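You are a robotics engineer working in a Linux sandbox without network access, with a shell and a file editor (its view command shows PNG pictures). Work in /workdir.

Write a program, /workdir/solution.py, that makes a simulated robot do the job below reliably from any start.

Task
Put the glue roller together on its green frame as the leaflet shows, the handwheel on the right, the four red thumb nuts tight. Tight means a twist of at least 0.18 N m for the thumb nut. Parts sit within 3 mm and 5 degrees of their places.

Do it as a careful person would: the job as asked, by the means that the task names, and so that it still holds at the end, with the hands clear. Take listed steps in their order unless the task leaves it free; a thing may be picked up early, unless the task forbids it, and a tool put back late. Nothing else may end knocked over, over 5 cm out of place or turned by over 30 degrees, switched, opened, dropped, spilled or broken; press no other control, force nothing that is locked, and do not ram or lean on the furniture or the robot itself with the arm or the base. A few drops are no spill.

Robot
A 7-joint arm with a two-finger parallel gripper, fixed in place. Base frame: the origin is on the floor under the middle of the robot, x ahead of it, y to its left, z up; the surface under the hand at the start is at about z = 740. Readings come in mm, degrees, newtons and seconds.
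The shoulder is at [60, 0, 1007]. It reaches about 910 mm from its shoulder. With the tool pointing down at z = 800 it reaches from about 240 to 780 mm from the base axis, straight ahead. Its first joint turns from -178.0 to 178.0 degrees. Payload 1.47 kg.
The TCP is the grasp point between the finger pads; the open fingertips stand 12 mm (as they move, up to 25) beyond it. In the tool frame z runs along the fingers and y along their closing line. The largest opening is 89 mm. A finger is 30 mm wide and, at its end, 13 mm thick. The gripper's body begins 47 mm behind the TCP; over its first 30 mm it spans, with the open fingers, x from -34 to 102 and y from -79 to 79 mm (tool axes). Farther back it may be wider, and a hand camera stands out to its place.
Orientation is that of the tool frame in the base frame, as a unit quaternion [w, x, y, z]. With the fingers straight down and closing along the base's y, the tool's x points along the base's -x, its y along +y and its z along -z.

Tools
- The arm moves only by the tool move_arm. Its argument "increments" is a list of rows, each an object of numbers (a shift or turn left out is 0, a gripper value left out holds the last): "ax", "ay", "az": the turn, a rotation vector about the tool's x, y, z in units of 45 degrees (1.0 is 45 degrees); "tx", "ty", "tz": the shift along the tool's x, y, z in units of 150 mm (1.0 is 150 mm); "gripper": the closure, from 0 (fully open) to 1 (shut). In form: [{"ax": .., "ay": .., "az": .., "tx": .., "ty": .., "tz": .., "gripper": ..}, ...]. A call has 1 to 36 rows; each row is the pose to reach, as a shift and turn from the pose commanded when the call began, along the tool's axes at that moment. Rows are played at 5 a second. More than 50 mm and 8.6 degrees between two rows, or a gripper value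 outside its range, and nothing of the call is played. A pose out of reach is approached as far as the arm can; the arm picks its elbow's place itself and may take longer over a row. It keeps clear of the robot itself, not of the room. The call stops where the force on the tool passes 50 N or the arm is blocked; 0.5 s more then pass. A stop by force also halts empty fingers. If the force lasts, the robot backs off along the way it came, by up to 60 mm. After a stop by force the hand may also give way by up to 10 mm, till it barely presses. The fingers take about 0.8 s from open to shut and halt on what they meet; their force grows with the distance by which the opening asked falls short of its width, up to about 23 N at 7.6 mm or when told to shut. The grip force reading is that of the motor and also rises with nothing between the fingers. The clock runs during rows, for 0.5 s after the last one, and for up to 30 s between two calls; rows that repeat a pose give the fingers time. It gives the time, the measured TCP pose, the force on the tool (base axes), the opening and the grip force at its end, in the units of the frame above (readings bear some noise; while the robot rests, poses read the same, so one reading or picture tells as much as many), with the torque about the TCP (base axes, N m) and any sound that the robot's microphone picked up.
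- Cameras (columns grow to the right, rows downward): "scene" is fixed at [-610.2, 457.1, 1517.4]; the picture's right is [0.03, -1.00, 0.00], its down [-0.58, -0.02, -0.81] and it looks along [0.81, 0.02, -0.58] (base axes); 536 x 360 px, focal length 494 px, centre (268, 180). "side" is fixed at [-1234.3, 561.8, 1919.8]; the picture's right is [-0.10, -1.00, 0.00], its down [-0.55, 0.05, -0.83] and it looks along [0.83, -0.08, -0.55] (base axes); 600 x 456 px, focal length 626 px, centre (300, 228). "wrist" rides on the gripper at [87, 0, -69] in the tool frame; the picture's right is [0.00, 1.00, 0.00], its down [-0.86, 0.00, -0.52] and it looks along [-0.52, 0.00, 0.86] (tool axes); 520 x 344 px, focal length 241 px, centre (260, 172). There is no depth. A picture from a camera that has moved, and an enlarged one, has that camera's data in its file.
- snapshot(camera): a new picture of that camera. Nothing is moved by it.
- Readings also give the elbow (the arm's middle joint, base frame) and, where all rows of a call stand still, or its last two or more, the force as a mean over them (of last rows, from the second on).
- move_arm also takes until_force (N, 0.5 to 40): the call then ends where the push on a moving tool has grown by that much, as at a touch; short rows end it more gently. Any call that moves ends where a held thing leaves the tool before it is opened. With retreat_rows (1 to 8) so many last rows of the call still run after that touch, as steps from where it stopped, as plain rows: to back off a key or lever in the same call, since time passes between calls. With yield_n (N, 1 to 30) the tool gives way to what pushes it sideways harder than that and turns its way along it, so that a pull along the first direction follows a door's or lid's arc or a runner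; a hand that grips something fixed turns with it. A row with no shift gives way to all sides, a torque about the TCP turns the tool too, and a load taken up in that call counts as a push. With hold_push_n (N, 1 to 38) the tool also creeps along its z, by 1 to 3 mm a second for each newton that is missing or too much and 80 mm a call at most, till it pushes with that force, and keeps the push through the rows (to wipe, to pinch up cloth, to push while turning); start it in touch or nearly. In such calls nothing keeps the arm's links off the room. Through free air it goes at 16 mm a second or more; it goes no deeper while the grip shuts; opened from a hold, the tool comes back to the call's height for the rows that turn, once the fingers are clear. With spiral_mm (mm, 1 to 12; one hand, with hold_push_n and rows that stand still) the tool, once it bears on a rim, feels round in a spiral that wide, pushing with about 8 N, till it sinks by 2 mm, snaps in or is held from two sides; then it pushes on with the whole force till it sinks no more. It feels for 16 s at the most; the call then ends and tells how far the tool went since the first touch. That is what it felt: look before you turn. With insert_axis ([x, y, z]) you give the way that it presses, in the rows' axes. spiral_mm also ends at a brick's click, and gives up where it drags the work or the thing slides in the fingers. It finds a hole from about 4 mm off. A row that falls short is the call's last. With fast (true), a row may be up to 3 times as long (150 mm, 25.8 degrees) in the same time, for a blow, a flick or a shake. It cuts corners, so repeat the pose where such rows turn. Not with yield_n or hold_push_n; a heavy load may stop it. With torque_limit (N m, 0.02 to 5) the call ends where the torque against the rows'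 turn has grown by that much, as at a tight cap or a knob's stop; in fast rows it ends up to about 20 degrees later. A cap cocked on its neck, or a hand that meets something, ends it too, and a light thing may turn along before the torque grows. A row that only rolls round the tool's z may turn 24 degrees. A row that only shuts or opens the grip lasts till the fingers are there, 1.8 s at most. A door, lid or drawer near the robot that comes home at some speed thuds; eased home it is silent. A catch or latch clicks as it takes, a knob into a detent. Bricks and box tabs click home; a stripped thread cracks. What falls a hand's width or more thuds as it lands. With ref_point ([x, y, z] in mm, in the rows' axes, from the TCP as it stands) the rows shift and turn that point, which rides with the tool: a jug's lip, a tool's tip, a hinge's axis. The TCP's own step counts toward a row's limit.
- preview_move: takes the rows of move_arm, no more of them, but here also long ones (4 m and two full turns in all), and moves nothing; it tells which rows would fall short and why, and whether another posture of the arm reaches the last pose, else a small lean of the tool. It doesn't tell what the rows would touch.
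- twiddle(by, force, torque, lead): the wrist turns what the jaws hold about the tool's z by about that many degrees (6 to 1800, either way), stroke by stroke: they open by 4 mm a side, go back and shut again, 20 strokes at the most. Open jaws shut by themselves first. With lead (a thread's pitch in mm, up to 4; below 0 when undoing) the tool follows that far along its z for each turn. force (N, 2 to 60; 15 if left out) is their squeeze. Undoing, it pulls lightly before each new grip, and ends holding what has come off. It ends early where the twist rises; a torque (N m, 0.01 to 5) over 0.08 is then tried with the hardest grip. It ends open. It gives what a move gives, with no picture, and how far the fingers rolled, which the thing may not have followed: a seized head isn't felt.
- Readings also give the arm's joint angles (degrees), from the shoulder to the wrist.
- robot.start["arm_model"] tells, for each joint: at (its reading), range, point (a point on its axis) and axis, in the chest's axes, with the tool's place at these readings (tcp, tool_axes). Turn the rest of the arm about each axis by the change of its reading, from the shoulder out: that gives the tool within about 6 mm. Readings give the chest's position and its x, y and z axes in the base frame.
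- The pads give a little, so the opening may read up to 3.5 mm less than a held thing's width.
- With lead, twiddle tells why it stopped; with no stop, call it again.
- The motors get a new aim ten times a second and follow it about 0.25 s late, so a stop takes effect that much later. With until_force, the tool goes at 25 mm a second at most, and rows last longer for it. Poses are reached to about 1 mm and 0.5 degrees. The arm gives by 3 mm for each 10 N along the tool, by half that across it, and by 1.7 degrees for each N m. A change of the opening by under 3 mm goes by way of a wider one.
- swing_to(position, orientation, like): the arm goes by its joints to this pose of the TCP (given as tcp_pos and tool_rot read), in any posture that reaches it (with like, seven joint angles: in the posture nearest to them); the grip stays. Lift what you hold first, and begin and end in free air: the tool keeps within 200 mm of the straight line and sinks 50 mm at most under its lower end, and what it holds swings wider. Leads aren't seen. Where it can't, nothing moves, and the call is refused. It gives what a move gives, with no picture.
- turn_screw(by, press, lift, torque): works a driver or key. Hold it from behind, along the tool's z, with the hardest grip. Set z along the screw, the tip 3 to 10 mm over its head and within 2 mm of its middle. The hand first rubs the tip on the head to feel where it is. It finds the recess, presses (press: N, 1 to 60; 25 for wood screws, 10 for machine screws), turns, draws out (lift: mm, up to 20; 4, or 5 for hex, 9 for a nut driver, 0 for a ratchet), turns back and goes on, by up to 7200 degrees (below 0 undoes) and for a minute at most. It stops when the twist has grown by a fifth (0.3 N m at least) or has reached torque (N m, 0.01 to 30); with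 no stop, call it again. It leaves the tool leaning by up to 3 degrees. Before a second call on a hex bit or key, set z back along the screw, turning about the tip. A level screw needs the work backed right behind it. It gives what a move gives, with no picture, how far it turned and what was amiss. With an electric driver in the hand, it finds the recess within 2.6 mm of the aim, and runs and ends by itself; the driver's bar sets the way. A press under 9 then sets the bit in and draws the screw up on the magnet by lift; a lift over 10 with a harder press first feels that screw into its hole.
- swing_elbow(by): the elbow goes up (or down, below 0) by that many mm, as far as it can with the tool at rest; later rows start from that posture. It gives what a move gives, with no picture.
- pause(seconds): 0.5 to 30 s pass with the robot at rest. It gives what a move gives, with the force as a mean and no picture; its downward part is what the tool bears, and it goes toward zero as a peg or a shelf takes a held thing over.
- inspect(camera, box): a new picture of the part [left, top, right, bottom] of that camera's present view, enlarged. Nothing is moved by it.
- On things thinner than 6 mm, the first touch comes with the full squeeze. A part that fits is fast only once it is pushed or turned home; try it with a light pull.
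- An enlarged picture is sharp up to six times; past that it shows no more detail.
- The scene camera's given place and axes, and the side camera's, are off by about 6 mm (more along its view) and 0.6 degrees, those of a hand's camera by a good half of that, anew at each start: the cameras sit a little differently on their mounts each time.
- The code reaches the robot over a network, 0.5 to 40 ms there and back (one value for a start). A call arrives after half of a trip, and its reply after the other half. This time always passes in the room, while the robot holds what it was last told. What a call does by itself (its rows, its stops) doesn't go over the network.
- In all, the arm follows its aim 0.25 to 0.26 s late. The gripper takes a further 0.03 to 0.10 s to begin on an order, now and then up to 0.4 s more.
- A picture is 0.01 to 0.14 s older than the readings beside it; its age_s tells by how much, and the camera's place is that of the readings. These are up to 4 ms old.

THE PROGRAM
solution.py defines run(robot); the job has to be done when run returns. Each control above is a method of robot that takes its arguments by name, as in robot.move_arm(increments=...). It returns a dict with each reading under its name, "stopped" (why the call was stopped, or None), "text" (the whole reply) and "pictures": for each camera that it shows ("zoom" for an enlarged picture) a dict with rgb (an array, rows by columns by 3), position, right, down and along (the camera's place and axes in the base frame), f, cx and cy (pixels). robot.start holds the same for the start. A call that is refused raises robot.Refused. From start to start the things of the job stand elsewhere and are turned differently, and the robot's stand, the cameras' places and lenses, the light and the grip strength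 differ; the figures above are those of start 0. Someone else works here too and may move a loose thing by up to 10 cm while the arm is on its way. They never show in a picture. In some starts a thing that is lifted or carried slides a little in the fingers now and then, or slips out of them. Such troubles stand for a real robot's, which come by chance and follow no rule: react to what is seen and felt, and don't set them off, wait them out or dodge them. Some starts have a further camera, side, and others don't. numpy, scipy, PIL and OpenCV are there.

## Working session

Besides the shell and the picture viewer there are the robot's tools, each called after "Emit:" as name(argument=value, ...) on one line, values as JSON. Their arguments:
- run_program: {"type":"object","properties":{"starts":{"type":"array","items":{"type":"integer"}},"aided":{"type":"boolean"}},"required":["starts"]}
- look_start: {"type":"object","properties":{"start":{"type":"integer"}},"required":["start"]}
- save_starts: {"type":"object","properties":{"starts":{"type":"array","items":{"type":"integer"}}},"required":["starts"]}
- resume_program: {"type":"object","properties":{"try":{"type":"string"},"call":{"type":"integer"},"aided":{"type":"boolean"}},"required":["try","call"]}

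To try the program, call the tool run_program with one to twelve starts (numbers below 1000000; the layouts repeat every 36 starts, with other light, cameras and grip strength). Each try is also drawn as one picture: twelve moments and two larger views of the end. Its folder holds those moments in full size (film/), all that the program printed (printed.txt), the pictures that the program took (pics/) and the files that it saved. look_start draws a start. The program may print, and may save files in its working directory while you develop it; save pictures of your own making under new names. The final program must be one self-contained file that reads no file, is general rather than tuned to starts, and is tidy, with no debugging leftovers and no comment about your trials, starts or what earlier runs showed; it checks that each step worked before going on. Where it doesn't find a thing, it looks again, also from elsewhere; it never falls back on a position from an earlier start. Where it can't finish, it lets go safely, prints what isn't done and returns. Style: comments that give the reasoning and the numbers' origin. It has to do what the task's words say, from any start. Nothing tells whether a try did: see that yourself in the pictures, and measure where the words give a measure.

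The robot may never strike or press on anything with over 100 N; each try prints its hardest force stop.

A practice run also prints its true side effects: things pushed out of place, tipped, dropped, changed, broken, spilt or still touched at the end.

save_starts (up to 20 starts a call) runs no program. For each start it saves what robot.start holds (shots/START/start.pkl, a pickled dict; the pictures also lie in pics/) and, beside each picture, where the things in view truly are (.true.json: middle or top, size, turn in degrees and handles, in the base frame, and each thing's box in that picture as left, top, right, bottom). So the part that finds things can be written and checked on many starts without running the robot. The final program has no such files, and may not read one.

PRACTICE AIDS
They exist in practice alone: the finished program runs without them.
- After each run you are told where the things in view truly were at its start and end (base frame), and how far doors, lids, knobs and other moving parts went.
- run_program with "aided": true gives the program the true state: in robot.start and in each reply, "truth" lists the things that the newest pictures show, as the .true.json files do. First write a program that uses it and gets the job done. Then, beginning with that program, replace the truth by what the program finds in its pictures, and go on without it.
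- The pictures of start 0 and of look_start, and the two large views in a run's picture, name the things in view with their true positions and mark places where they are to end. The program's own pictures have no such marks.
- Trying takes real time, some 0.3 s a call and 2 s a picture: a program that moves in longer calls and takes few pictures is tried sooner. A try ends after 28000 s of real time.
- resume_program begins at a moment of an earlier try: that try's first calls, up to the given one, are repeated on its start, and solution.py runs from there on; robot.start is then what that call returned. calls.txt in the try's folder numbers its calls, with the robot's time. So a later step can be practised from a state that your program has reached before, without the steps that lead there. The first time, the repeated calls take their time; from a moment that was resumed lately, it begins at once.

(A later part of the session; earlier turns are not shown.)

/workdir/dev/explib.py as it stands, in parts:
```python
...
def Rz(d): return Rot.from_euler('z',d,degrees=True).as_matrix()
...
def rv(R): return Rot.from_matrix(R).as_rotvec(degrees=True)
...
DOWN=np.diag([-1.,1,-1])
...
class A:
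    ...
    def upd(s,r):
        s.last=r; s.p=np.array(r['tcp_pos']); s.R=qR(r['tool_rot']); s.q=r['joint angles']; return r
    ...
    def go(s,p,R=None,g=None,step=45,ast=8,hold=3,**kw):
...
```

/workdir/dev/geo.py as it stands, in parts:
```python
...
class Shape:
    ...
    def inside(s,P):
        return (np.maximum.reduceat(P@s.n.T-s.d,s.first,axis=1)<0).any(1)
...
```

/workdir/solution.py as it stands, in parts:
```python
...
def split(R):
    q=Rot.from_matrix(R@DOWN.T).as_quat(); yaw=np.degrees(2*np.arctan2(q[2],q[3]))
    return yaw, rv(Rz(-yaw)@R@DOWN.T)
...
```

View /workdir/pics/m.png

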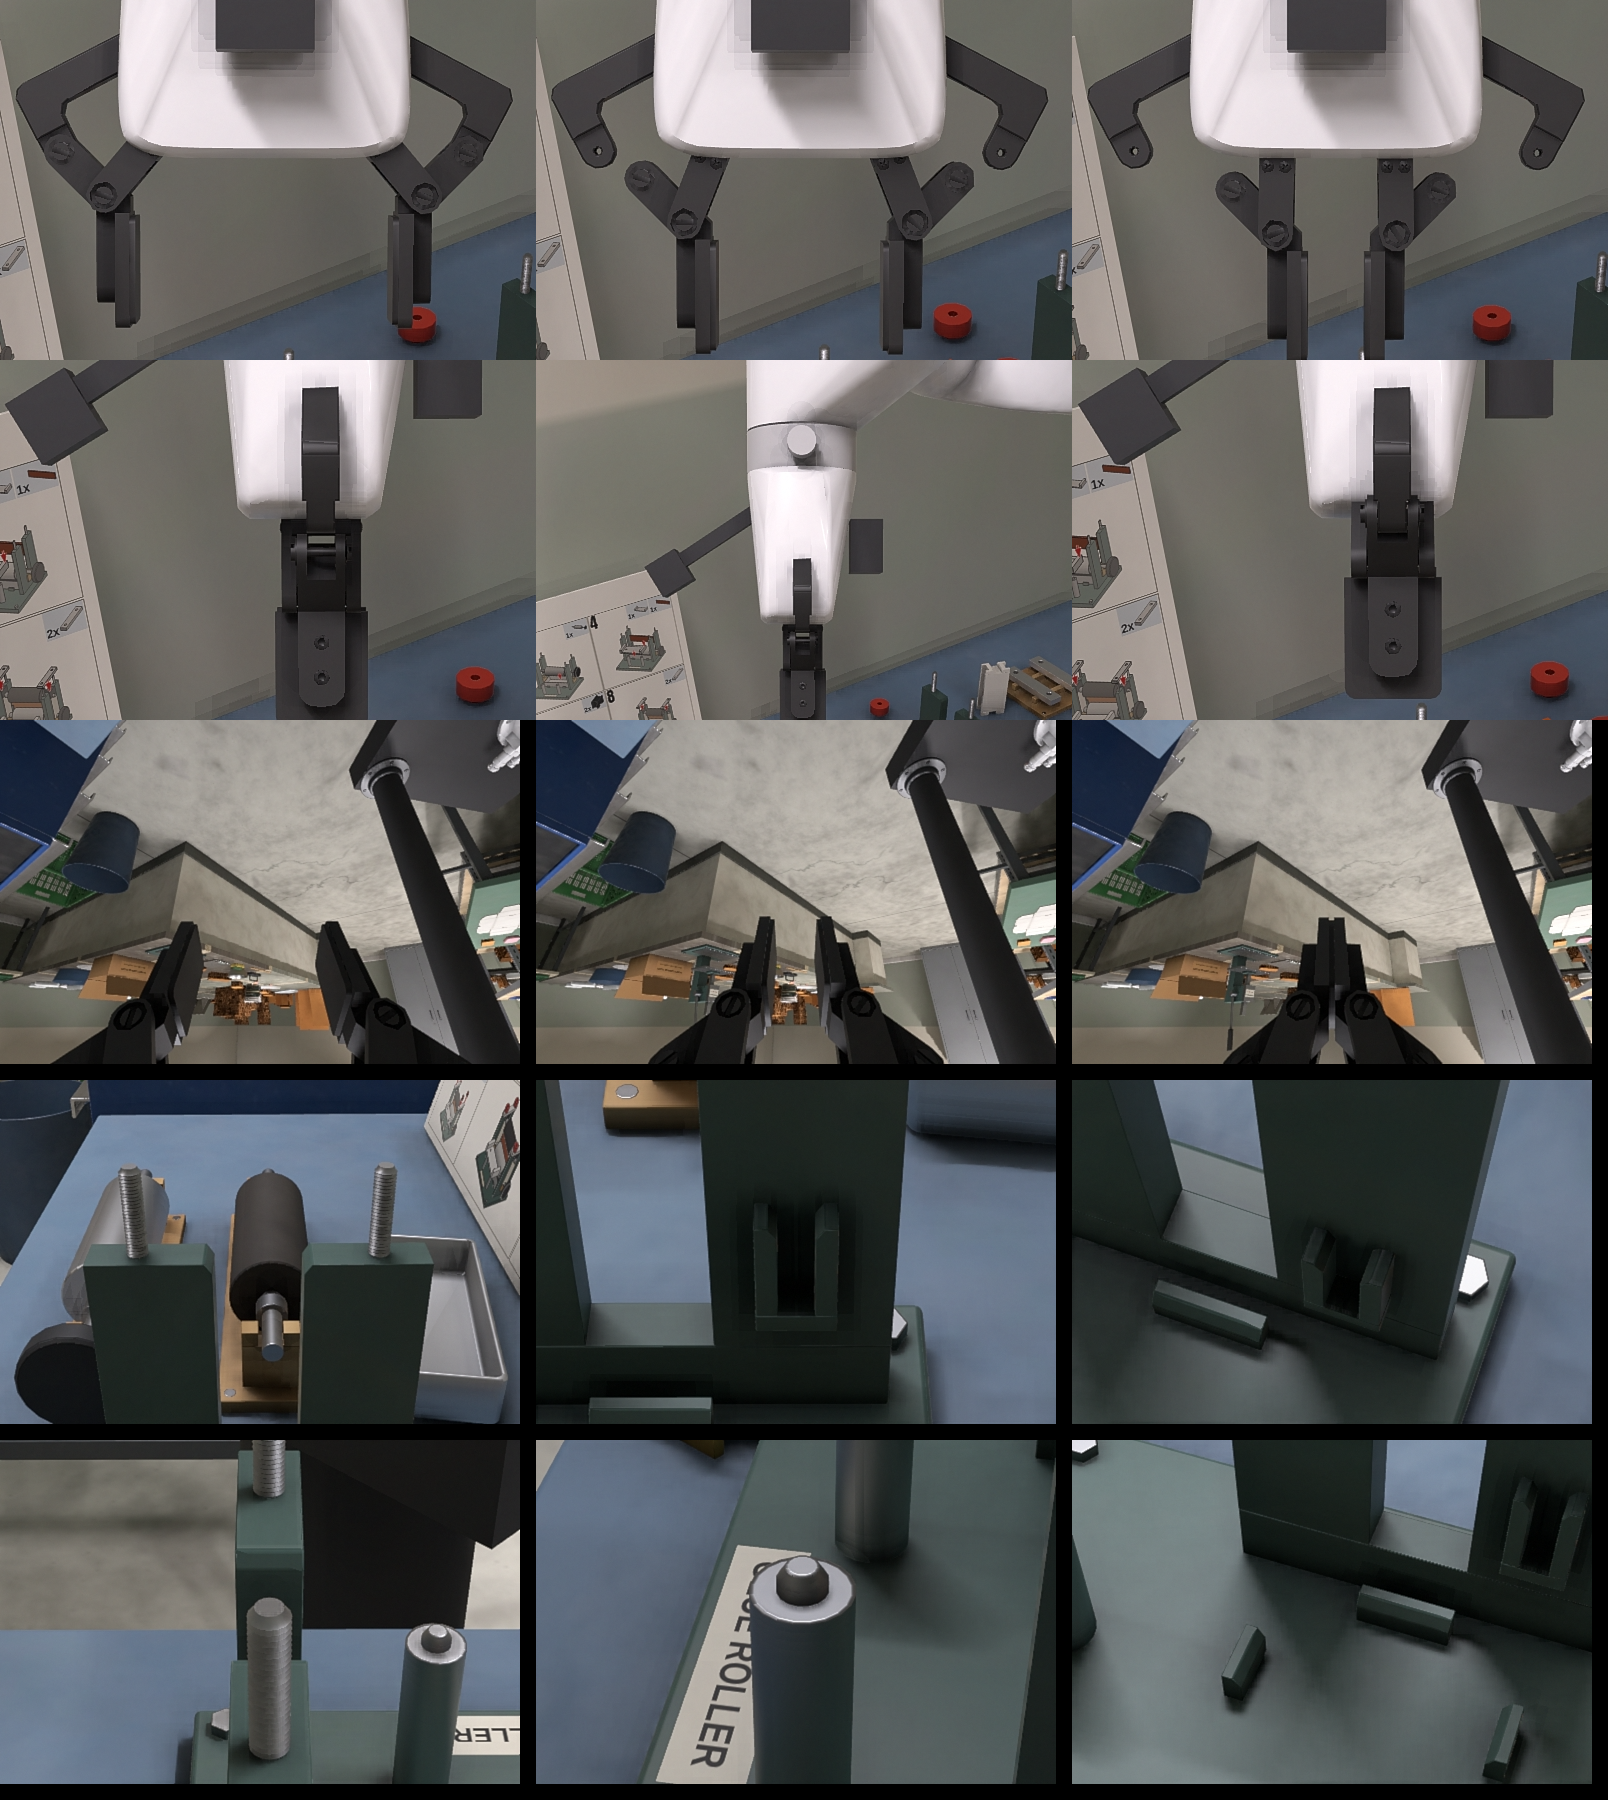

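```bash
cd /workdir
cat > dev/e1.py <<'E'
def run(robot):
    a=A(robot); a.verbose=False
    T=robot.start['truth']
    w=[t for t in T if t['name']=='orange wiper bar'][0]
    B=Rz(w['yaw']); o=np.array([w['centre'][0],w['centre'][1],740.])+B@[0,-120,0]; Y=w['yaw']
    W=lambda x,y,z:o+B@np.array([x,y,z])
    p=W(85,0,260); R=Rz(Y+270)@DOWN
    a.go(p,R); a.go(p,R); p0=a.p.copy(); R0=a.R.copy(); c=np.zeros(3)
    def st(d,n=1,hold=0):
        nonlocal c
        d=np.array(d,float); c+=d
        a.upd(robot.move_arm(increments=[dict(tx=d[0]/150*min(1,(i+1)/n),ty=d[1]/150*min(1,(i+1)/n),tz=d[2]/150*min(1,(i+1)/n)) for i in range(n+hold)]))
        print(c,'e',R0.T@(a.p-p0)-c,rv(R0.T@a.R),a.q)
    for ax in range(2):
        for s in [1]*7+[-1]*7: st(np.eye(3)[ax]*.3*s)
        print()
    for s in [1]*4+[-1]*4: st([0,0,s])
    print()
    for k in range(3): st([0,0,10],2); st([0,0,-10],2)
    print()
    for k in range(3): st([0,0,10],10); 
    for k in range(3): st([0,0,-10],10)
    for k in range(2): st([0,0,0],2)
E
cat dev/explib.py dev/e1.py > solution.py
```

```text
(no output)
```

Emit:
run_program(starts=[4], aided=true)

```text
start 4: the program ran to its end; ended at 54 s after 52 calls; force stops 0; side effects: none; picture: runs/007_start4/film.png
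truly, at the start (base frame, mm): steel glue roller middle [135.0, 543.0, 778.0], turned -45.0 degrees; rubber roller middle [188.0, 612.0, 778.0], turned -45.0 degrees; glue trough middle [278.0, 648.0, 754.0], turned -53.0 degrees; feed table middle [598.0, 78.0, 766.0], turned 30.0 degrees; orange wiper bar middle [467.0, 495.0, 765.0], turned -45.0 degrees; brass bearing block middle [216.0, 387.0, 750.0], turned 102.0 degrees; white spacer block middle [686.0, -16.0, 777.0], turned -168.0 degrees; black bearing block middle [486.0, 416.0, 751.0], turned 88.0 degrees; bridge bar middle [689.0, 244.0, 761.0], turned -45.0 degrees; brass bearing block middle [523.0, 127.0, 750.0], turned -8.0 degrees; white spacer block middle [647.0, 299.0, 777.0], turned 23.0 degrees; black bearing block middle [494.0, 218.0, 751.0], turned 94.0 degrees; bridge bar middle [725.0, 208.0, 761.0], turned -45.0 degrees; thumb nut middle [468.0, 274.0, 748.0], turned 48.0 degrees; thumb nut middle [523.0, 312.0, 748.0], turned 49.0 degrees; thumb nut middle [553.0, 405.0, 748.0], turned 153.0 degrees
truly, at the end (base frame, mm): steel glue roller middle [135.0, 543.0, 778.0], turned -45.0 degrees; rubber roller middle [188.0, 612.0, 778.0], turned -45.0 degrees; glue trough middle [278.0, 648.0, 754.0], turned -53.0 degrees; feed table middle [598.0, 78.0, 766.0], turned 30.0 degrees; orange wiper bar middle [467.0, 495.0, 765.0], turned -45.0 degrees; brass bearing block middle [216.0, 387.0, 750.0], turned 102.0 degrees; white spacer block middle [686.0, -16.0, 777.0], turned -168.0 degrees; black bearing block middle [486.0, 416.0, 751.0], turned 88.0 degrees; bridge bar middle [689.0, 244.0, 761.0], turned -45.0 degrees; brass bearing block middle [523.0, 127.0, 750.0], turned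 -8.0 degrees; white spacer block middle [647.0, 299.0, 777.0], turned 23.0 degrees; black bearing block middle [494.0, 218.0, 751.0], turned 94.0 degrees; bridge bar middle [725.0, 208.0, 761.0], turned -45.0 degrees; thumb nut middle [468.0, 274.0, 748.0], turned 48.0 degrees; thumb nut middle [523.0, 312.0, 748.0], turned 49.0 degrees; thumb nut middle [553.0, 405.0, 748.0], turned 153.0 degrees
.23 -0.5 ] [0. 0. 0.] [44.6, 8.0, -2.5, 101.7, 0.4, 70.3, -2.9]
[-0.   1.2  0. ] e [-0.35 -0.85 -0.5 ] [0. 0. 0.] [44.7, 8.1, -2.4, 101.5, 0.4, 70.4, -2.8]
[-0.   0.9  0. ] e [-0.42 -0.34 -0.5 ] [0. 0. 0.] [44.7, 8.1, -2.4, 101.5, 0.4, 70.3, -2.8]
[-0.   0.6  0. ] e [-1.2  -0.53 -0.5 ] [0. 0. 0.] [44.7, 7.9, -2.4, 101.8, 0.4, 70.3, -2.7]
[-0.   0.3  0. ] e [-1.2  -0.09 -0.5 ] [0. 0. 0.] [44.7, 7.9, -2.4, 101.7, 0.4, 70.3, -2.7]
[-0. -0.  0.] e [-0.42 -0.99 -0.7 ] [0. 0. 0.] [44.8, 8.0, -2.3, 101.6, 0.4, 70.3, -2.6]

[-0. -0.  1.] e [-0.57 -0.71 -0.5 ] [0. 0. 0.] [44.8, 8.0, -2.3, 101.7, 0.4, 70.2, -2.6]
[-0. -0.  2.] e [-0.57 -0.7  -0.4 ] [0. 0. 0.] [44.8, 8.1, -2.3, 101.9, 0.4, 70.0, -2.6]
[-0. -0.  3.] e [-0.64 -0.78 -1.5 ] [0. 0. 0.] [44.8, 8.1, -2.3, 101.9, 0.4, 70.0, -2.6]
[-0. -0.  4.] e [-1.2  -1.34 -1.  ] [0. 0. 0.] [44.8, 8.0, -2.3, 102.2, 0.4, 69.7, -2.6]
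[-0. -0.  3.] e [-0.21 -0.49 -1.2 ] [0.   0.   0.11] [44.7, 8.1, -2.3, 101.8, 0.4, 70.0, -2.7]
[-0. -0.  2.] e [-1.2  -1.06 -0.9 ] [0. 0. 0.] [44.7, 7.9, -2.3, 101.9, 0.4, 70.1, -2.6]
[-0. -0.  1.] e [ 0.5  -1.34 -1.  ] [0. 0. 0.] [44.8, 8.2, -2.2, 101.4, 0.4, 70.3, -2.6]
[-0. -0.  0.] e [ 0.21 -1.35 -1.5 ] [0. 0. 0.] [44.7, 8.1, -2.2, 101.3, 0.4, 70.5, -2.6]

[-0. -0. 10.] e [-1.07 -1.75 -1.2 ] [0. 0. 0.] [44.7, 8.2, -2.1, 102.9, 0.4, 68.9, -2.5]
[-0. -0.  0.] e [-0.35 -1.77 -1.4 ] [0. 0. 0.] [44.6, 8.0, -2.1, 101.5, 0.4, 70.5, -2.5]
[-0. -0. 10.] e [-1.   -2.25 -0.6 ] [0. 0. 0.] [44.6, 8.2, -2.0, 103.0, 0.4, 68.8, -2.5]
[-0. -0.  0.] e [-1.06 -1.77 -2.1 ] [0. 0. 0.] [44.5, 7.9, -1.9, 101.5, 0.3, 70.5, -2.5]
[-0. -0. 10.] e [-0.22 -1.19 -1.5 ] [0.   0.   0.11] [44.4, 8.4, -1.9, 102.7, 0.4, 69.0, -2.5]
[-0. -0.  0.] e [-0.14 -0.   -1.3 ] [0.   0.   0.11] [44.3, 8.1, -1.9, 101.4, 0.3, 70.4, -2.7]

[-0. -0. 10.] e [-0.29 -1.54 -2.1 ] [0. 0. 0.] [44.3, 8.3, -1.7, 102.6, 0.3, 69.0, -2.5]
[-0. -0. 20.] e [-1.43 -0.81 -0.7 ] [0. 0. 0.] [44.2, 8.5, -1.7, 104.3, 0.3, 67.2, -2.6]
[-0. -0. 30.] e [-0.02 -1.36 -1.4 ] [0. 0. 0.] [44.1, 9.0, -1.6, 105.1, 0.3, 65.8, -2.5]
[-0. -0. 20.] e [-1.15 -1.66 -0.4 ] [0. 0. 0.] [44.1, 8.5, -1.5, 104.3, 0.3, 67.1, -2.5]
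[-0. -0. 10.] e [-0.15 -0.41  0.3 ] [0. 0. 0.] [44.0, 8.3, -1.5, 102.9, 0.3, 68.7, -2.6]
[-0. -0.  0.] e [-0.85 -0.85 -1.8 ] [0. 0. 0.] [43.9, 7.9, -1.4, 101.5, 0.3, 70.5, -2.5]
[-0. -0.  0.] e [-0.92 -0.78 -1.5 ] [0. 0. 0.] [43.9, 7.9, -1.4, 101.5, 0.3, 70.5, -2.5]
[-0. -0.  0.] e [-0.92 -0.78 -1.6 ] [0. 0. 0.] [43.9, 7.9, -1.4, 101.5, 0.3, 70.5, -2.5]
```

```bash
cd /workdir; head -32 runs/007_start4/printed.txt
```

```text
[0.3 0.  0. ] e [-0.3  0.   0. ] [0. 0. 0.] [44.8, 8.1, -2.5, 101.6, 0.4, 70.3, -2.7]
[0.6 0.  0. ] e [-0.6  0.   0. ] [0. 0. 0.] [44.8, 8.1, -2.5, 101.6, 0.4, 70.3, -2.7]
[0.9 0.  0. ] e [-0.33 -0.14 -0.5 ] [0. 0. 0.] [44.8, 8.3, -2.4, 101.2, 0.4, 70.5, -2.7]
[1.2 0.  0. ] e [-0.35 -1.13 -0.7 ] [0. 0. 0.] [44.9, 8.4, -2.4, 101.1, 0.4, 70.5, -2.6]
[1.5 0.  0. ] e [-0.72 -0.92 -0.7 ] [0. 0. 0.] [44.9, 8.4, -2.4, 101.1, 0.4, 70.4, -2.6]
[1.8 0.  0. ] e [ 0.11 -0.49 -0.5 ] [0. 0. 0.] [44.8, 8.5, -2.4, 100.9, 0.5, 70.5, -2.7]
[2.1 0.  0. ] e [-0.26 -1.7  -0.7 ] [0. 0. 0.] [44.9, 8.5, -2.3, 101.0, 0.4, 70.5, -2.5]
[1.8 0.  0. ] e [-0.6  -0.78  0.4 ] [0. 0. 0.] [44.8, 8.4, -2.4, 101.3, 0.4, 70.3, -2.6]
[1.5 0.  0. ] e [-0.37 -0.85  0.2 ] [0. 0. 0.] [44.8, 8.4, -2.4, 101.3, 0.4, 70.3, -2.6]
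[1.2 0.  0. ] e [-1.41 -0.49  0.3 ] [0. 0. 0.] [44.8, 8.1, -2.4, 101.7, 0.4, 70.2, -2.7]
[0.9 0.  0. ] e [-1.04 -0.57  0.3 ] [0. 0. 0.] [44.8, 8.1, -2.4, 101.6, 0.4, 70.2, -2.7]
[0.6 0.  0. ] e [-0.67 -0.64 -0.6 ] [0. 0. 0.] [44.8, 8.1, -2.4, 101.5, 0.4, 70.4, -2.7]
[0.3 0.  0. ] e [-0.37 -0.64 -0.6 ] [0. 0. 0.] [44.8, 8.1, -2.4, 101.5, 0.4, 70.4, -2.7]
[-0.  0.  0.] e [-0.14 -0.71 -0.6 ] [0. 0. 0.] [44.8, 8.1, -2.4, 101.5, 0.4, 70.4, -2.7]

[-0.   0.3  0. ] e [-0.07 -0.94 -0.6 ] [0. 0. 0.] [44.8, 8.1, -2.4, 101.5, 0.4, 70.4, -2.7]
[-0.   0.6  0. ] e [-1.7  -0.74 -0.5 ] [0. 0. 0.] [44.8, 7.8, -2.4, 101.9, 0.4, 70.3, -2.7]
[-0.   0.9  0. ] e [-1.56 -1.04 -0.6 ] [0. 0. 0.] [44.8, 7.8, -2.4, 101.8, 0.4, 70.3, -2.7]
[-0.   1.2  0. ] e [-0.71 -1.06 -0.6 ] [0. 0. 0.] [44.7, 8.0, -2.4, 101.6, 0.4, 70.4, -2.8]
[-0.   1.5  0. ] e [-0.78 -1.43 -0.5 ] [0. 0. 0.] [44.7, 8.0, -2.4, 101.6, 0.4, 70.3, -2.8]
[-0.   1.8  0. ] e [-0.64 -0.03 -0.7 ] [0.   0.   0.11] [44.6, 8.0, -2.5, 101.5, 0.4, 70.4, -2.9]
[-0.   2.1  0. ] e [-0.64 -0.48 -0.6 ] [0. 0. 0.] [44.6, 8.1, -2.5, 101.5, 0.4, 70.4, -2.9]
[-0.   1.8  0. ] e [-1.34 -0.88 -0.6 ] [0. 0. 0.] [44.7, 7.9, -2.4, 101.7, 0.4, 70.3, -2.9]
[-0.   1.5  0. ] e [-0.99 -0.23 -0.5 ] [0. 0. 0.] [44.6, 8.0, -2.5, 101.7, 0.4, 70.3, -2.9]
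[-0.   1.2  0. ] e [-0.35 -0.85 -0.5 ] [0. 0. 0.] [44.7, 8.1, -2.4, 101.5, 0.4, 70.4, -2.8]
[-0.   0.9  0. ] e [-0.42 -0.34 -0.5 ] [0. 0. 0.] [44.7, 8.1, -2.4, 101.5, 0.4, 70.3, -2.8]
[-0.   0.6  0. ] e [-1.2  -0.53 -0.5 ] [0. 0. 0.] [44.7, 7.9, -2.4, 101.8, 0.4, 70.3, -2.7]
[-0.   0.3  0. ] e [-1.2  -0.09 -0.5 ] [0. 0. 0.] [44.7, 7.9, -2.4, 101.7, 0.4, 70.3, -2.7]
[-0. -0.  0.] e [-0.42 -0.99 -0.7 ] [0. 0. 0.] [44.8, 8.0, -2.3, 101.6, 0.4, 70.3, -2.6]

[-0. -0.  1.] e [-0.57 -0.71 -0.5 ] [0. 0. 0.] [44.8, 8.0, -2.3, 101.7, 0.4, 70.2, -2.6]
[-0. -0.  2.] e [-0.57 -0.7  -0.4 ] [0. 0. 0.] [44.8, 8.1, -2.3, 101.9, 0.4, 70.0, -2.6]
```

```bash
mkdir -p /workdir/src; cd /workdir
cat > src/10_geometry.py <<'E'
import itertools
from functools import lru_cache

import cv2
import numpy as np
from numpy.linalg import inv, norm
from scipy.ndimage import gaussian_filter1d
from scipy.spatial.transform import Rotation


class Trouble(Exception):
    """A step did not work out; the text says what was seen or felt."""


# ---------------------------------------------------------------- geometry
# Poses are 4 x 4 matrices; lengths are in mm and angles in degrees.

def pose(shift=(0, 0, 0), turn=(0, 0, 0)):
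    T = np.eye(4)
    T[:3, :3] = Rotation.from_rotvec(turn, degrees=True).as_matrix()
    T[:3, 3] = shift
    return T


def spin(axis, angle):
    return pose(turn=np.eye(3)[axis] * angle)


def raised(T, dz):
    return pose((0, 0, dz)) @ T


def turn_of(T):
    return Rotation.from_matrix(T[:3, :3]).as_rotvec(degrees=True)


def place(T, points):
    return np.asarray(points, float) @ T[:3, :3].T + T[:3, 3]


def wrap(angle):
    return (angle + 180) % 360 - 180


def bearing(v):
    return np.degrees(np.arctan2(v[1], v[0]))


def ring(centre, radius, n):
    a = np.arange(n) * 2 * np.pi / n
    return np.c_[np.cos(a), np.sin(a)] * radius + centre


class Prism:
    """A convex outline drawn out along one axis. The lengthwise edges of a
    round one show only where they form its silhouette."""

    def __init__(self, outline, span, axis=2, round_=False):
        outline, n = np.array(outline, float), len(outline)
        order = np.roll([0, 1, 2], axis + 1)
        self.corners = np.vstack([np.c_[outline, np.full(n, z)] for z in sorted(span)])[:, order]
        e = np.roll(outline, -1, 0) - outline
        sides = np.c_[e[:, 1], -e[:, 0], np.zeros(n)] / norm(e, axis=1)[:, None]
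        self.normals = np.vstack([sides, [[0, 0, -1], [0, 0, 1]]])[:, order]
        self.offsets = (self.corners @ self.normals.T).max(0)
        self.edges = []  # two corners, two faces, silhouette only
        for i in range(n):
            j = (i + 1) % n
            self.edges += [(i, j, i, n, False), (i + n, j + n, i, n + 1, False),
                           (j, j + n, i, j, round_)]


def spans(*sizes):
    """Each size is a (from, to) pair, or a half width about zero."""
    return np.array([sorted(s) if np.ndim(s) else (-s, s) for s in sizes], float)


def box(x, y, z):
    (x0, x1), (y0, y1), span = spans(x, y, z)
    return Prism([(x0, y0), (x1, y0), (x1, y1), (x0, y1)], span)


def rod(centre, radius, span, axis=2, sides=None):
    return Prism(ring(centre, radius, sides or (32 if radius > 10 else 16)), span, axis, True)


class Shape:
    """Convex solids joined into one body, with points along its edges to
    match pictures and points all over it to keep clear of."""

    def __init__(self, solids, holes=(), step=2.0):
        self.solids = solids
        self.normals = np.vstack([s.normals for s in solids])
        self.offsets = np.concatenate([s.offsets for s in solids])
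        self.first = np.cumsum([0] + [len(s.offsets) for s in solids[:-1]])
        corners = np.vstack([s.corners for s in solids])
        self.low, self.high = corners.min(0), corners.max(0)
        self.middle = (self.low + self.high) / 2
        self.corners = np.array(list(itertools.product(*zip(self.low, self.high))))
        rows = []
        for s in solids:
            for i, j, f, g, round_ in s.edges:
                a, e = s.corners[i], s.corners[j] - s.corners[i]
                n = max(1, int(norm(e) / step))
                rows += [[*(a + e * (k + .5) / n), *(e / norm(e)), *s.normals[f], *s.normals[g], round_]
                         for k in range(n)]
        rows = np.array(rows)
        P, n1, n2 = rows[:, :3], rows[:, 6:9], rows[:, 9:12]
        # Where solids meet flush, their edges are none of the body's. Of the
        # three quadrants round an edge, none (ridge) or two (groove) are filled.
        filled = sum(self.contains(P + .05 * d).astype(int) for d in (n1 - 1.5 * n2, n2 - 1.5 * n1, n1 + n2))
        square = np.abs((n1 * n2).sum(1)) < .2
        groove = square & (filled == 2)
        keep = groove | np.where(square, filled == 0, ~self.contains(P + .05 * (n1 + n2)))
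        rims = [[x + r * c, y + r * s, z, -s, c, 0, 0, 0, up, 0, 0, up, False]
                for x, y, z, r, up in holes for c, s in ring((0, 0), 1, 20)]
        rows = np.vstack([rows[keep], np.reshape(rims, (-1, 13))])
        self.points, self.tangents = rows[:, :3], rows[:, 3:6]
        self.n1, self.n2, self.round = rows[:, 6:9], rows[:, 9:12], rows[:, 12] > 0
        self.groove = np.r_[groove[keep], np.zeros(len(rims), bool)]
        self.skin = self._skin(max(3.0, step))

    def _skin(self, step):
        """Points on the faces, one to a cell of the given size."""
        found = [self.points]
        for s in self.solids:
            low, high = s.corners.min(0), s.corners.max(0)
            axes = [np.linspace(a, b, int((b - a) / step) + 2) for a, b in zip(low, high)]
            grid = np.stack(np.meshgrid(*axes), -1).reshape(-1, 3)
            depth = (grid @ s.normals.T - s.offsets).max(1)
            found.append(grid[(depth < .01) & (depth > -step / 2)])
        found = np.vstack(found)
        return found[np.unique(np.round(found / step), axis=0, return_index=True)[1]]

    def distance(self, points):
        """About how far each point is outside the body; below 0 inside."""
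        return np.maximum.reduceat(points @ self.normals.T - self.offsets, self.first, axis=1).min(1)

    def contains(self, points):
        return self.distance(points) < 0

    def hides(self, eye, points):
        """Which points lie behind the body, seen from eye."""
        length = norm(points - eye, axis=1)[:, None]
        slope = ((points - eye) / length) @ self.normals.T
        slope[np.abs(slope) < 1e-9] = 1e-9
        t = (self.offsets - .02 - self.normals @ eye) / slope
        enter = np.maximum.reduceat(np.where(slope < 0, t, 0), self.first, axis=1)
        leave = np.minimum.reduceat(np.where(slope > 0, t, 1e9), self.first, axis=1)
        return ((enter < leave) & (enter < length - .4)).any(1)

    def edges_seen(self, eye, most):
        """Up to `most` of the edge points that show from eye."""
        f1, f2 = [(n * (eye - self.points)).sum(1) > 0 for n in (self.n1, self.n2)]
        i = np.flatnonzero(np.where(self.round, f1 != f2, f1 | f2 | self.groove))
        i = i[::len(i) // most + 1]
        return i[~self.hides(eye, self.points[i])]


E
cat > src/40_arm.py <<'E'
# ---------------------------------------------------------------- the arm

DOWN = pose(turn=(0, 180, 0))  # tool pointing down, its camera looking along +x
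TWIST_LIMIT = 150              # of the last joint's 175; the rest is for the elbow's own choice


def heading_and_lean(T):
    """Splits a tool pose into a turn about the vertical and a lean after it."""
    q = Rotation.from_matrix((T @ DOWN)[:3, :3]).as_quat()
    heading = np.degrees(2 * np.arctan2(q[2], q[3]))
    return heading, turn_of(spin(2, -heading) @ T @ DOWN)


def tool_pose(position, heading, lean=(0, 0, 0)):
    return pose(position, (0, 0, heading)) @ pose(turn=lean) @ DOWN


class Arm:
    """Moves the tool along straight lines and keeps track of its aim."""

    def __init__(self, robot):
        self.robot = robot
        self.closure = 0.0
        self.read(robot.start)
        self.aim, self.moves = self.at.copy(), 1
        model = robot.start["arm_model"]
        joints, tcp = np.array(model["point"]), np.array(model["tcp"])
        along = np.array(model["tool_axes"])[2]
        self.shoulder = joints[1] + robot.start["chest position"]
        self.span = norm(joints[3] - joints[1]) + norm(joints[5] - joints[3])
        self.hand_length = (tcp - joints[5]) @ along
        self.wrist_offset = norm(np.cross(tcp - joints[5], along))

    def read(self, reply):
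        self.reply = reply
        w, x, y, z = reply["tool_rot"]
        self.at = pose(reply["tcp_pos"], Rotation.from_quat([x, y, z, w]).as_rotvec(degrees=True))
        self.gap = reply["finger_gap"]
        self.force = np.array(reply.get("mean force", reply["contact_force"]))
        return reply

    def posture(self, T):
        """How far the arm is stretched (1 is straight) and the last joint's
        angle at a tool pose, with the elbow on top."""
        z = T[:3, 2]
        arm = T[:3, 3] - self.hand_length * z - self.shoulder
        out = arm - (arm @ z) * z
        out /= norm(out)
        # The wrist's offset lies in the plane of forearm and tool axis, and
        # the forearm depends on it in turn: a few rounds settle both.
        for _ in range(4):
            wrist = arm - self.wrist_offset * out
            stretch = norm(wrist) / self.span
            up = np.array([0, 0, 1.]) - wrist * wrist[2] / (wrist @ wrist)
            forearm = .54 * wrist - up / norm(up) * self.span / 2 * np.sqrt(max(1 - stretch ** 2, 0))
            forearm += .22 * norm(forearm) * np.cross(np.cross(up / norm(up), wrist / norm(wrist)), forearm / norm(forearm)) * -1
            side = forearm - (forearm @ z) * z
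            out = side / norm(side)
        return stretch, -np.degrees(np.arctan2(out @ T[:3, 1], out @ T[:3, 0]))

    def reaches(self, T):
        stretch, twist = self.posture(T)
        return .3 < stretch < .985 and abs(twist) < TWIST_LIMIT

    def play(self, path, **options):
        """One move_arm call through these poses; returns why it stopped, if it did."""
        rows = []
        for T in path:
            step = inv(self.aim) @ T
            values = [*step[:3, 3] / 150, *turn_of(step) / 45, self.closure]
            rows.append(dict(zip(("tx", "ty", "tz", "ax", "ay", "az", "gripper"), map(float, values))))
        moved = norm(path[-1][:3, 3] - self.aim[:3, 3]) > 1
        stopped = self.read(self.robot.move_arm(increments=rows, **options))["stopped"]
        miss = inv(path[-1]) @ self.at
        if stopped or norm(miss[:3, 3]) > 6 or norm(turn_of(miss)) > 2:
            self.lose_aim()
        elif moved and norm(self.force) < 4:
            # Each move lands about half a millimetre from its aim, at random:
            # a running mean of the misses tells where the aim really is.
            self.moves += 1
            share = max(1 / self.moves, .15)
            self.aim = path[-1] @ pose(miss[:3, 3] * share, turn_of(miss) * share)
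        else:
            self.aim = path[-1]
        return stopped

    def lose_aim(self):
        self.aim, self.moves = self.at.copy(), 1

    def line(self, goal, stride, swing):
        """Poses from the aim to the goal, turning the way the last joint allows."""
        start = self.aim
        (h0, lean0), (h1, lean1) = heading_and_lean(start), heading_and_lean(goal)
        twist = self.reply["joint angles"][6] + wrap(
            bearing(goal[:3, 3] - self.shoulder) - bearing(start[:3, 3] - self.shoulder))
        turn = wrap(h1 - h0)
        if abs(twist - turn) > 170:
            turn = min(turn - 360, turn, turn + 360, key=lambda t: abs(twist - t))
        shift = goal[:3, 3] - start[:3, 3]
        n = int(max(norm(shift) / stride, (abs(turn) + norm(lean1 - lean0)) / swing)) + 1
        return [tool_pose(start[:3, 3] + shift * s, h0 + turn * s, lean0 + (lean1 - lean0) * s)
                for s in np.arange(1, n + 1) / n]

    def move(self, goal, stride=40, swing=8, **options):
        """Goes to the goal in a line; returns why it stopped short, if it did."""
        for _ in range(30):
            path = self.line(goal, stride, swing)
            # Under half a turn to a call keeps each row's rotation vector unambiguous.
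            most = 20 if stride > 5 else 33
            stopped = self.play(path[:most] + [path[:most][-1]] * 3, **options)
            if stopped or len(path) <= most:
                return stopped
        return "no headway"

    def go(self, goal, **options):
        """A move through free air, which has to arrive."""
        for _ in range(2):
            stopped = self.move(goal, **options)
            if stopped:
                raise Trouble(f"the arm was stopped: {stopped}")
            if norm(self.at[:3, 3] - goal[:3, 3]) < 3 and norm(turn_of(inv(goal) @ self.at)) < 1.5:
                return
        raise Trouble("the arm fell short of a pose")

    def fingers(self, gap):
        self.closure = float(np.clip(1 - gap / OPENING, 0, 1))
        self.play([self.aim] * 5)


E
cat > build.sh <<'E'
#!/bin/bash
# usage: build.sh [dev files...]  -> solution.py
cd /workdir; cat src/*.py "$@" > solution.py; python3 -m py_compile solution.py
E
chmod +x build.sh
python3 - <<'E'
import pickle,re
exec(open('src/10_geometry.py').read()); OPENING=88.8; exec(open('src/40_arm.py').read())
class R: start=pickle.load(open('shots/4/start.pkl','rb'))
a=Arm(R); print(a.shoulder,a.span,a.hand_length,a.wrist_offset,a.posture(a.at),R.start['joint angles'])
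S=pickle.load(open('runs/005_start4/shots.pkl','rb'))
Q={}
for l in open('runs/005_start4/printed.txt'):
    m=re.match(r'go \[(.*?)\] err \[(.*?)\] \[.*?\] (\[.*?\])',l)
    if m: Q[tuple(np.array(m[1].split(),float)+np.array(m[2].split(),float))]=eval(m[3])
for s in S[::2]:
    q=Q[min(Q,key=lambda k:norm(np.array(k)-s['tcp']))]; w,x,y,z=s['rot']
    print(np.round(a.posture(pose(s['tcp'],Rotation.from_quat([x,y,z,w]).as_rotvec(degrees=True))),2),q)
E
```

```text
[  59.9    0.  1007.1] 648.74496610676 246.8 76.080615139469 (np.float64(0.691722471628088), np.float64(-117.38170474452724)) [62.2, -17.8, 0.4, 115.7, 0.1, 82.1, -117.5]
[  0.67 140.97] [23.1, -9.3, 21.6, 118.5, 3.7, 70.2, 138.0]
[ 0.76 76.44] [18.6, 8.0, 13.6, 104.5, 12.0, 71.1, 73.2]
[ 0.87 43.83] [30.0, 21.1, 16.6, 83.2, -3.2, 79.3, 46.5]
[ 0.51 12.61] [30.1, -24.9, 23.1, 141.8, 9.7, 30.4, 1.6]
[  0.83 -64.48] [45.0, 19.6, 31.9, 91.3, -22.2, 80.4, -53.5]
[  0.83 -64.48] [45.0, 19.6, 31.9, 91.3, -22.2, 80.4, -53.5]
[ 0.59 72.75] [18.1, -2.3, 35.7, 130.5, 12.1, 54.3, 68.3]
[  0.62 -60.18] [59.0, 0.1, 17.9, 126.8, -4.1, 54.8, -58.7]
[0.47 0.04] [36.6, -10.7, -10.3, 147.8, -5.1, 16.6, 4.0]
[ 0.95 81.64] [35.0, 48.1, -33.7, 58.5, 32.9, 83.0, 68.1]
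[  0.98 -64.72] [36.3, 52.5, -7.3, 44.2, 2.2, 85.3, -65.4]
[ 0.69 -0.68] [50.3, 16.4, -11.4, 115.6, 8.0, 22.0, -6.2]
[ 0.78 77.1 ] [30.9, 24.1, -39.9, 99.9, 26.1, 65.9, 63.0]
[  0.81 -62.37] [46.6, 27.2, -38.1, 94.1, 14.2, 66.0, -72.7]
[0.75 0.05] [3.4, 22.3, 19.4, 105.9, -14.2, 27.3, 9.8]
[ 0.92 80.73] [35.7, 38.8, 7.7, 70.6, 4.0, 71.8, 80.0]
[  0.95 -64.  ] [43.3, 47.3, 25.7, 58.7, -22.3, 80.0, -54.4]
[0.76 0.1 ] [55.5, 24.1, 17.2, 104.3, -14.1, 26.7, 9.5]
[ 0.79 77.69] [63.4, 19.5, 8.6, 98.4, 6.5, 64.1, 76.4]
[  0.82 -62.89] [77.0, 23.4, 15.0, 92.2, -9.9, 67.1, -57.4]
[ 0.68 -0.19] [76.8, 10.9, 1.3, 117.5, 0.1, 25.6, -0.1]
```

```bash
cd /workdir; python3 - <<'E'
s=open('src/40_arm.py').read()
s=s.replace('''            forearm += .22 * norm(forearm) * np.cross(np.cross(up / norm(up), wrist / norm(wrist)), forearm / norm(forearm)) * -1
''','')
open('src/40_arm.py','w').write(s)
import pickle,re
exec(open('src/10_geometry.py').read()); OPENING=88.8; exec(open('src/40_arm.py').read())
class R: start=pickle.load(open('shots/4/start.pkl','rb'))
a=Arm(R)
S=pickle.load(open('runs/005_start4/shots.pkl','rb'))
Q={}
for l in open('runs/005_start4/printed.txt'):
    m=re.match(r'go \[(.*?)\] err \[(.*?)\] \[.*?\] (\[.*?\])',l)
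    if m: Q[tuple(np.array(m[1].split(),float)+np.array(m[2].split(),float))]=eval(m[3])
e=[]
for s in S:
    q=Q[min(Q,key=lambda k:norm(np.array(k)-s['tcp']))]; w,x,y,z=s['rot']
    e.append(a.posture(pose(s['tcp'],Rotation.from_quat([x,y,z,w]).as_rotvec(degrees=True)))[1]-q[6])
print(np.round(e))
E
cat > dev/e2.py <<'E'
import pickle, time
OPENING=88.8
CAMERA = pose((87, 0, -69)) @ spin(1, -31.2) @ spin(2, 90)
def run(robot):
    arm=Arm(robot); T=robot.start['truth']
    w=[t for t in T if t['name']=='orange wiper bar'][0]
    F=pose([*w['centre'][:2],740],(0,0,w['yaw']))@pose((0,-120,0)); Y=w['yaw']
    shots=[]; t0=time.time()
    def shot(name,zoom=1,at=(260,172),cam='wrist'):
        u,v=at
        r=robot.inspect(camera=cam,box=[u-260/zoom,v-172/zoom,u+260/zoom,v+172/zoom]); p=dict(r['pictures']['zoom'])
        p.update(name=name,at=arm.at,gap=arm.gap,truth=r.get('truth')); shots.append(p)
    def station(target,heading,elev,dist):
        T=tool_pose((0,0,0),heading,(0,elev-58.8,0)); C=T@CAMERA
        T[:3,3]=target-C[:3,2]*dist-C[:3,3]; return T
    def look(target,heading,elev,dist):
        for k in range(12):
            T=station(target,heading,elev,dist)
            if arm.posture(T)[0]<.96: break
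            target=target+40*np.r_[(arm.shoulder-target)[:2]/norm((arm.shoulder-target)[:2]),0]
        arm.go(T)
    look(place(F,(0,-20,0)),Y-90,90,450); shot('top')
    az=bearing(F[:3,3]-arm.shoulder)
    for h,e in [(-115,55),(115,55),(180,85)]:
        T=station(place(F,(0,-15,70)),az+180+(h if h!=180 else 0),e,330)
        if h==115: arm.go(station(place(F,(0,-15,70)),az+180,58,330)); shot('frame',1.5)
        arm.go(T); shot('frame',1.5)
    for x in range(-370,561,133):
        look(place(F,(x,50,0)),Y-90,90,400)
        z=2.3; shot('scan',z,(260,172-172/z)); shot('scan',z,(260,172+172/z)); shot('wide')
    pickle.dump((F,shots),open('shots.pkl','wb')); print(time.time()-t0)
E
./build.sh dev/e2.py
```

```text
[  3.   1.   1.   1.  -3.  -6.  13.  -6.  -9.  -9.  -9.   3.   3.  16.
  -1.   3.  -4.   2.  12.  10.   1.   9.   5.   1.  12.  -3.  11.  -3.
 -10.  -4.  -1.  -7.  -9.  -4.  -9.  -3.  -0.   1.  -5.   5.  -0.  -3.]
```

Emit:
run_program(starts=[0,6,8,16], aided=true)

```text
start 0: the program ran to its end; ended at 40 s after 39 calls; force stops 0; side effects: none; picture: runs/008_start0/film.png
truly, at the start (base frame, mm): steel glue roller middle [29.0, 507.0, 778.0], turned -45.0 degrees; rubber roller middle [82.0, 577.0, 778.0], turned -45.0 degrees; glue trough middle [189.0, 584.0, 754.0], turned -51.0 degrees; feed table middle [654.0, 66.0, 755.0], turned -40.0 degrees; orange wiper bar middle [361.0, 460.0, 765.0], turned -45.0 degrees; brass bearing block middle [397.0, 254.0, 750.0], turned -127.0 degrees; white spacer block middle [477.0, 148.0, 777.0], turned 28.0 degrees; black bearing block middle [611.0, 305.0, 751.0], turned 149.0 degrees; bridge bar middle [583.0, 208.0, 761.0], turned -45.0 degrees; brass bearing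 block middle [540.0, 363.0, 750.0], turned -11.0 degrees; white spacer block middle [342.0, 190.0, 777.0], turned -61.0 degrees; black bearing block middle [301.0, 462.0, 751.0], turned 77.0 degrees; bridge bar middle [619.0, 173.0, 761.0], turned -45.0 degrees; thumb nut middle [475.0, 306.0, 748.0], turned 75.0 degrees; thumb nut middle [416.0, 167.0, 748.0], turned -60.0 degrees; thumb nut middle [471.0, 395.0, 748.0], turned -159.0 degrees
truly, at the end (base frame, mm): steel glue roller middle [29.0, 507.0, 778.0], turned -45.0 degrees; rubber roller middle [82.0, 577.0, 778.0], turned -45.0 degrees; glue trough middle [189.0, 584.0, 754.0], turned -51.0 degrees; feed table middle [654.0, 66.0, 755.0], turned -40.0 degrees; orange wiper bar middle [361.0, 460.0, 765.0], turned -45.0 degrees; brass bearing block middle [397.0, 254.0, 750.0], turned -127.0 degrees; white spacer block middle [477.0, 148.0, 777.0], turned 28.0 degrees; black bearing block middle [611.0, 305.0, 751.0], turned 149.0 degrees; bridge bar middle [583.0, 208.0, 761.0], turned -45.0 degrees; brass bearing block middle [540.0, 363.0, 750.0], turned -11.0 degrees; white spacer block middle [342.0, 190.0, 777.0], turned -61.0 degrees; bridge bar middle [619.0, 173.0, 761.0], turned -45.0 degrees; thumb nut middle [475.0, 306.0, 748.0], turned 75.0 degrees; thumb nut middle [471.0, 395.0, 748.0], turned -159.0 degrees; thumb nut middle [491.0, 218.0, 748.0], turned 108.0 degrees
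22.891472101211548

start 6: the program ran to its end; ended at 41 s after 39 calls; force stops 0; side effects: none; picture: runs/008_start6/film.png
truly, at the start (base frame, mm): steel glue roller middle [379.0, 438.0, 778.0], turned -90.0 degrees; rubber roller middle [466.0, 450.0, 778.0], turned -90.0 degrees; glue trough middle [546.0, 376.0, 754.0], turned -86.0 degrees; feed table middle [578.0, 4.0, 766.0], turned 43.0 degrees; orange wiper bar middle [580.0, 170.0, 765.0], turned -90.0 degrees; brass bearing block middle [660.0, -213.0, 750.0], turned -59.0 degrees; white spacer block middle [376.0, -31.0, 777.0], turned 102.0 degrees; black bearing block middle [355.0, 28.0, 751.0], turned -86.0 degrees; bridge bar middle [560.0, -165.0, 761.0], turned -90.0 degrees; brass bearing block middle [647.0, 109.0, 750.0], turned 159.0 degrees; white spacer block middle [675.0, 16.0, 777.0], turned 82.0 degrees; black bearing block middle [455.0, -334.0, 751.0], turned 77.0 degrees; bridge bar middle [560.0, -215.0, 761.0], turned -90.0 degrees; thumb nut middle [514.0, 16.0, 748.0], turned 20.0 degrees; thumb nut middle [559.0, -59.0, 749.0], turned -160.0 degrees; thumb nut middle [575.0, 37.0, 750.0], turned 18.0 degrees
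truly, at the end (base frame, mm): steel glue roller middle [379.0, 438.0, 778.0], turned -90.0 degrees; rubber roller middle [466.0, 450.0, 778.0], turned -90.0 degrees; glue trough middle [546.0, 376.0, 754.0], turned -86.0 degrees; feed table middle [578.0, 4.0, 766.0], turned 43.0 degrees; orange wiper bar middle [580.0, 170.0, 765.0], turned -90.0 degrees; brass bearing block middle [660.0, -213.0, 750.0], turned -59.0 degrees; white spacer block middle [376.0, -31.0, 777.0], turned 102.0 degrees; black bearing block middle [355.0, 28.0, 751.0], turned -86.0 degrees; bridge bar middle [560.0, -165.0, 761.0], turned -90.0 degrees; brass bearing block middle [647.0, 109.0, 750.0], turned 159.0 degrees; white spacer block middle [675.0, 16.0, 777.0], turned 82.0 degrees; black bearing block middle [455.0, -334.0, 751.0], turned 77.0 degrees; bridge bar middle [560.0, -215.0, 761.0], turned -90.0 degrees; thumb nut middle [514.0, 16.0, 748.0], turned 20.0 degrees; thumb nut middle [559.0, -59.0, 749.0], turned -160.0 degrees; thumb nut middle [575.0, 37.0, 750.0], turned 18.0 degrees
22.756420373916626

start 8: the program ran to its end; ended at 41 s after 39 calls; force stops 0; side effects: none; picture: runs/008_start8/film.png
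truly, at the start (base frame, mm): steel glue roller middle [379.0, 438.0, 778.0], turned -90.0 degrees; rubber roller middle [466.0, 450.0, 778.0], turned -90.0 degrees; glue trough middle [545.0, 401.0, 754.0], turned -87.0 degrees; feed table middle [598.0, -63.0, 758.0], turned -33.0 degrees; orange wiper bar middle [580.0, 170.0, 765.0], turned -90.0 degrees; brass bearing block middle [311.0, 201.0, 750.0], turned -11.0 degrees; white spacer block middle [451.0, -43.0, 777.0], turned -178.0 degrees; black bearing block middle [532.0, 292.0, 751.0], turned 139.0 degrees; bridge bar middle [560.0, -165.0, 761.0], turned -90.0 degrees; brass bearing block middle [377.0, -89.0, 750.0], turned 127.0 degrees; white spacer block middle [671.0, 140.0, 777.0], turned -154.0 degrees; black bearing block middle [396.0, -335.0, 751.0], turned 5.0 degrees; bridge bar middle [560.0, -215.0, 761.0], turned -90.0 degrees; thumb nut middle [507.0, 23.0, 748.0], turned 122.0 degrees; thumb nut middle [557.0, -77.0, 750.0], turned 19.0 degrees; thumb nut middle [570.0, 46.0, 748.0], turned 73.0 degrees
truly, at the end (base frame, mm): steel glue roller middle [379.0, 438.0, 778.0], turned -90.0 degrees; rubber roller middle [466.0, 450.0, 778.0], turned -90.0 degrees; glue trough middle [545.0, 401.0, 754.0], turned -87.0 degrees; feed table middle [598.0, -63.0, 758.0], turned -33.0 degrees; orange wiper bar middle [580.0, 170.0, 765.0], turned -90.0 degrees; brass bearing block middle [311.0, 201.0, 750.0], turned -11.0 degrees; white spacer block middle [451.0, -43.0, 777.0], turned -178.0 degrees; black bearing block middle [532.0, 292.0, 751.0], turned 139.0 degrees; bridge bar middle [560.0, -165.0, 761.0], turned -90.0 degrees; brass bearing block middle [377.0, -89.0, 750.0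], turned 127.0 degrees; white spacer block middle [671.0, 140.0, 777.0], turned -154.0 degrees; black bearing block middle [396.0, -335.0, 751.0], turned 5.0 degrees; bridge bar middle [560.0, -215.0, 761.0], turned -90.0 degrees; thumb nut middle [507.0, 23.0, 748.0], turned 122.0 degrees; thumb nut middle [557.0, -77.0, 750.0], turned 19.0 degrees; thumb nut middle [570.0, 46.0, 748.0], turned 73.0 degrees
22.03420400619507

start 16: the program ran to its end; ended at 42 s after 42 calls; force stops 0; side effects: none; picture: runs/008_start16/film.png
truly, at the start (base frame, mm): steel glue roller middle [329.0, 688.0, 778.0], turned -90.0 degrees; rubber roller middle [416.0, 700.0, 778.0], turned -90.0 degrees; glue trough middle [490.0, 648.0, 754.0], turned -89.0 degrees; feed table middle [280.0, 25.0, 756.0], turned 95.0 degrees; orange wiper bar middle [530.0, 420.0, 765.0], turned -90.0 degrees; brass bearing block middle [488.0, 404.0, 750.0], turned 150.0 degrees; white spacer block middle [328.0, 270.0, 777.0], turned 94.0 degrees; black bearing block middle [574.0, 323.0, 751.0], turned -65.0 degrees; bridge bar middle [510.0, 85.0, 761.0], turned -90.0 degrees; brass bearing block middle [616.0, 419.0, 750.0], turned -34.0 degrees; white spacer block middle [635.0, 195.0, 777.0], turned 105.0 degrees; black bearing block middle [394.0, -58.0, 751.0], turned 64.0 degrees; bridge bar middle [510.0, 35.0, 761.0], turned -90.0 degrees; thumb nut middle [466.0, 237.0, 748.0], turned 17.0 degrees; thumb nut middle [516.0, 196.0, 748.0], turned 72.0 degrees; thumb nut middle [635.0, 299.0, 748.0], turned 18.0 degrees
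truly, at the end (base frame, mm): steel glue roller middle [329.0, 688.0, 778.0], turned -90.0 degrees; rubber roller middle [416.0, 700.0, 778.0], turned -90.0 degrees; glue trough middle [490.0, 648.0, 754.0], turned -89.0 degrees; feed table middle [280.0, 25.0, 756.0], turned 95.0 degrees; orange wiper bar middle [530.0, 420.0, 765.0], turned -90.0 degrees; brass bearing block middle [488.0, 404.0, 750.0], turned 150.0 degrees; white spacer block middle [328.0, 270.0, 777.0], turned 94.0 degrees; black bearing block middle [574.0, 323.0, 751.0], turned -65.0 degrees; bridge bar middle [510.0, 85.0, 761.0], turned -90.0 degrees; brass bearing block middle [616.0, 419.0, 750.0], turned -34.0 degrees; white spacer block middle [635.0, 195.0, 777.0], turned 105.0 degrees; black bearing block middle [394.0, -58.0, 751.0], turned 64.0 degrees; bridge bar middle [510.0, 35.0, 761.0], turned -90.0 degrees; thumb nut middle [466.0, 237.0, 748.0], turned 17.0 degrees; thumb nut middle [516.0, 196.0, 748.0], turned 72.0 degrees; thumb nut middle [635.0, 299.0, 748.0], turned 18.0 degrees
23.27845048904419
```

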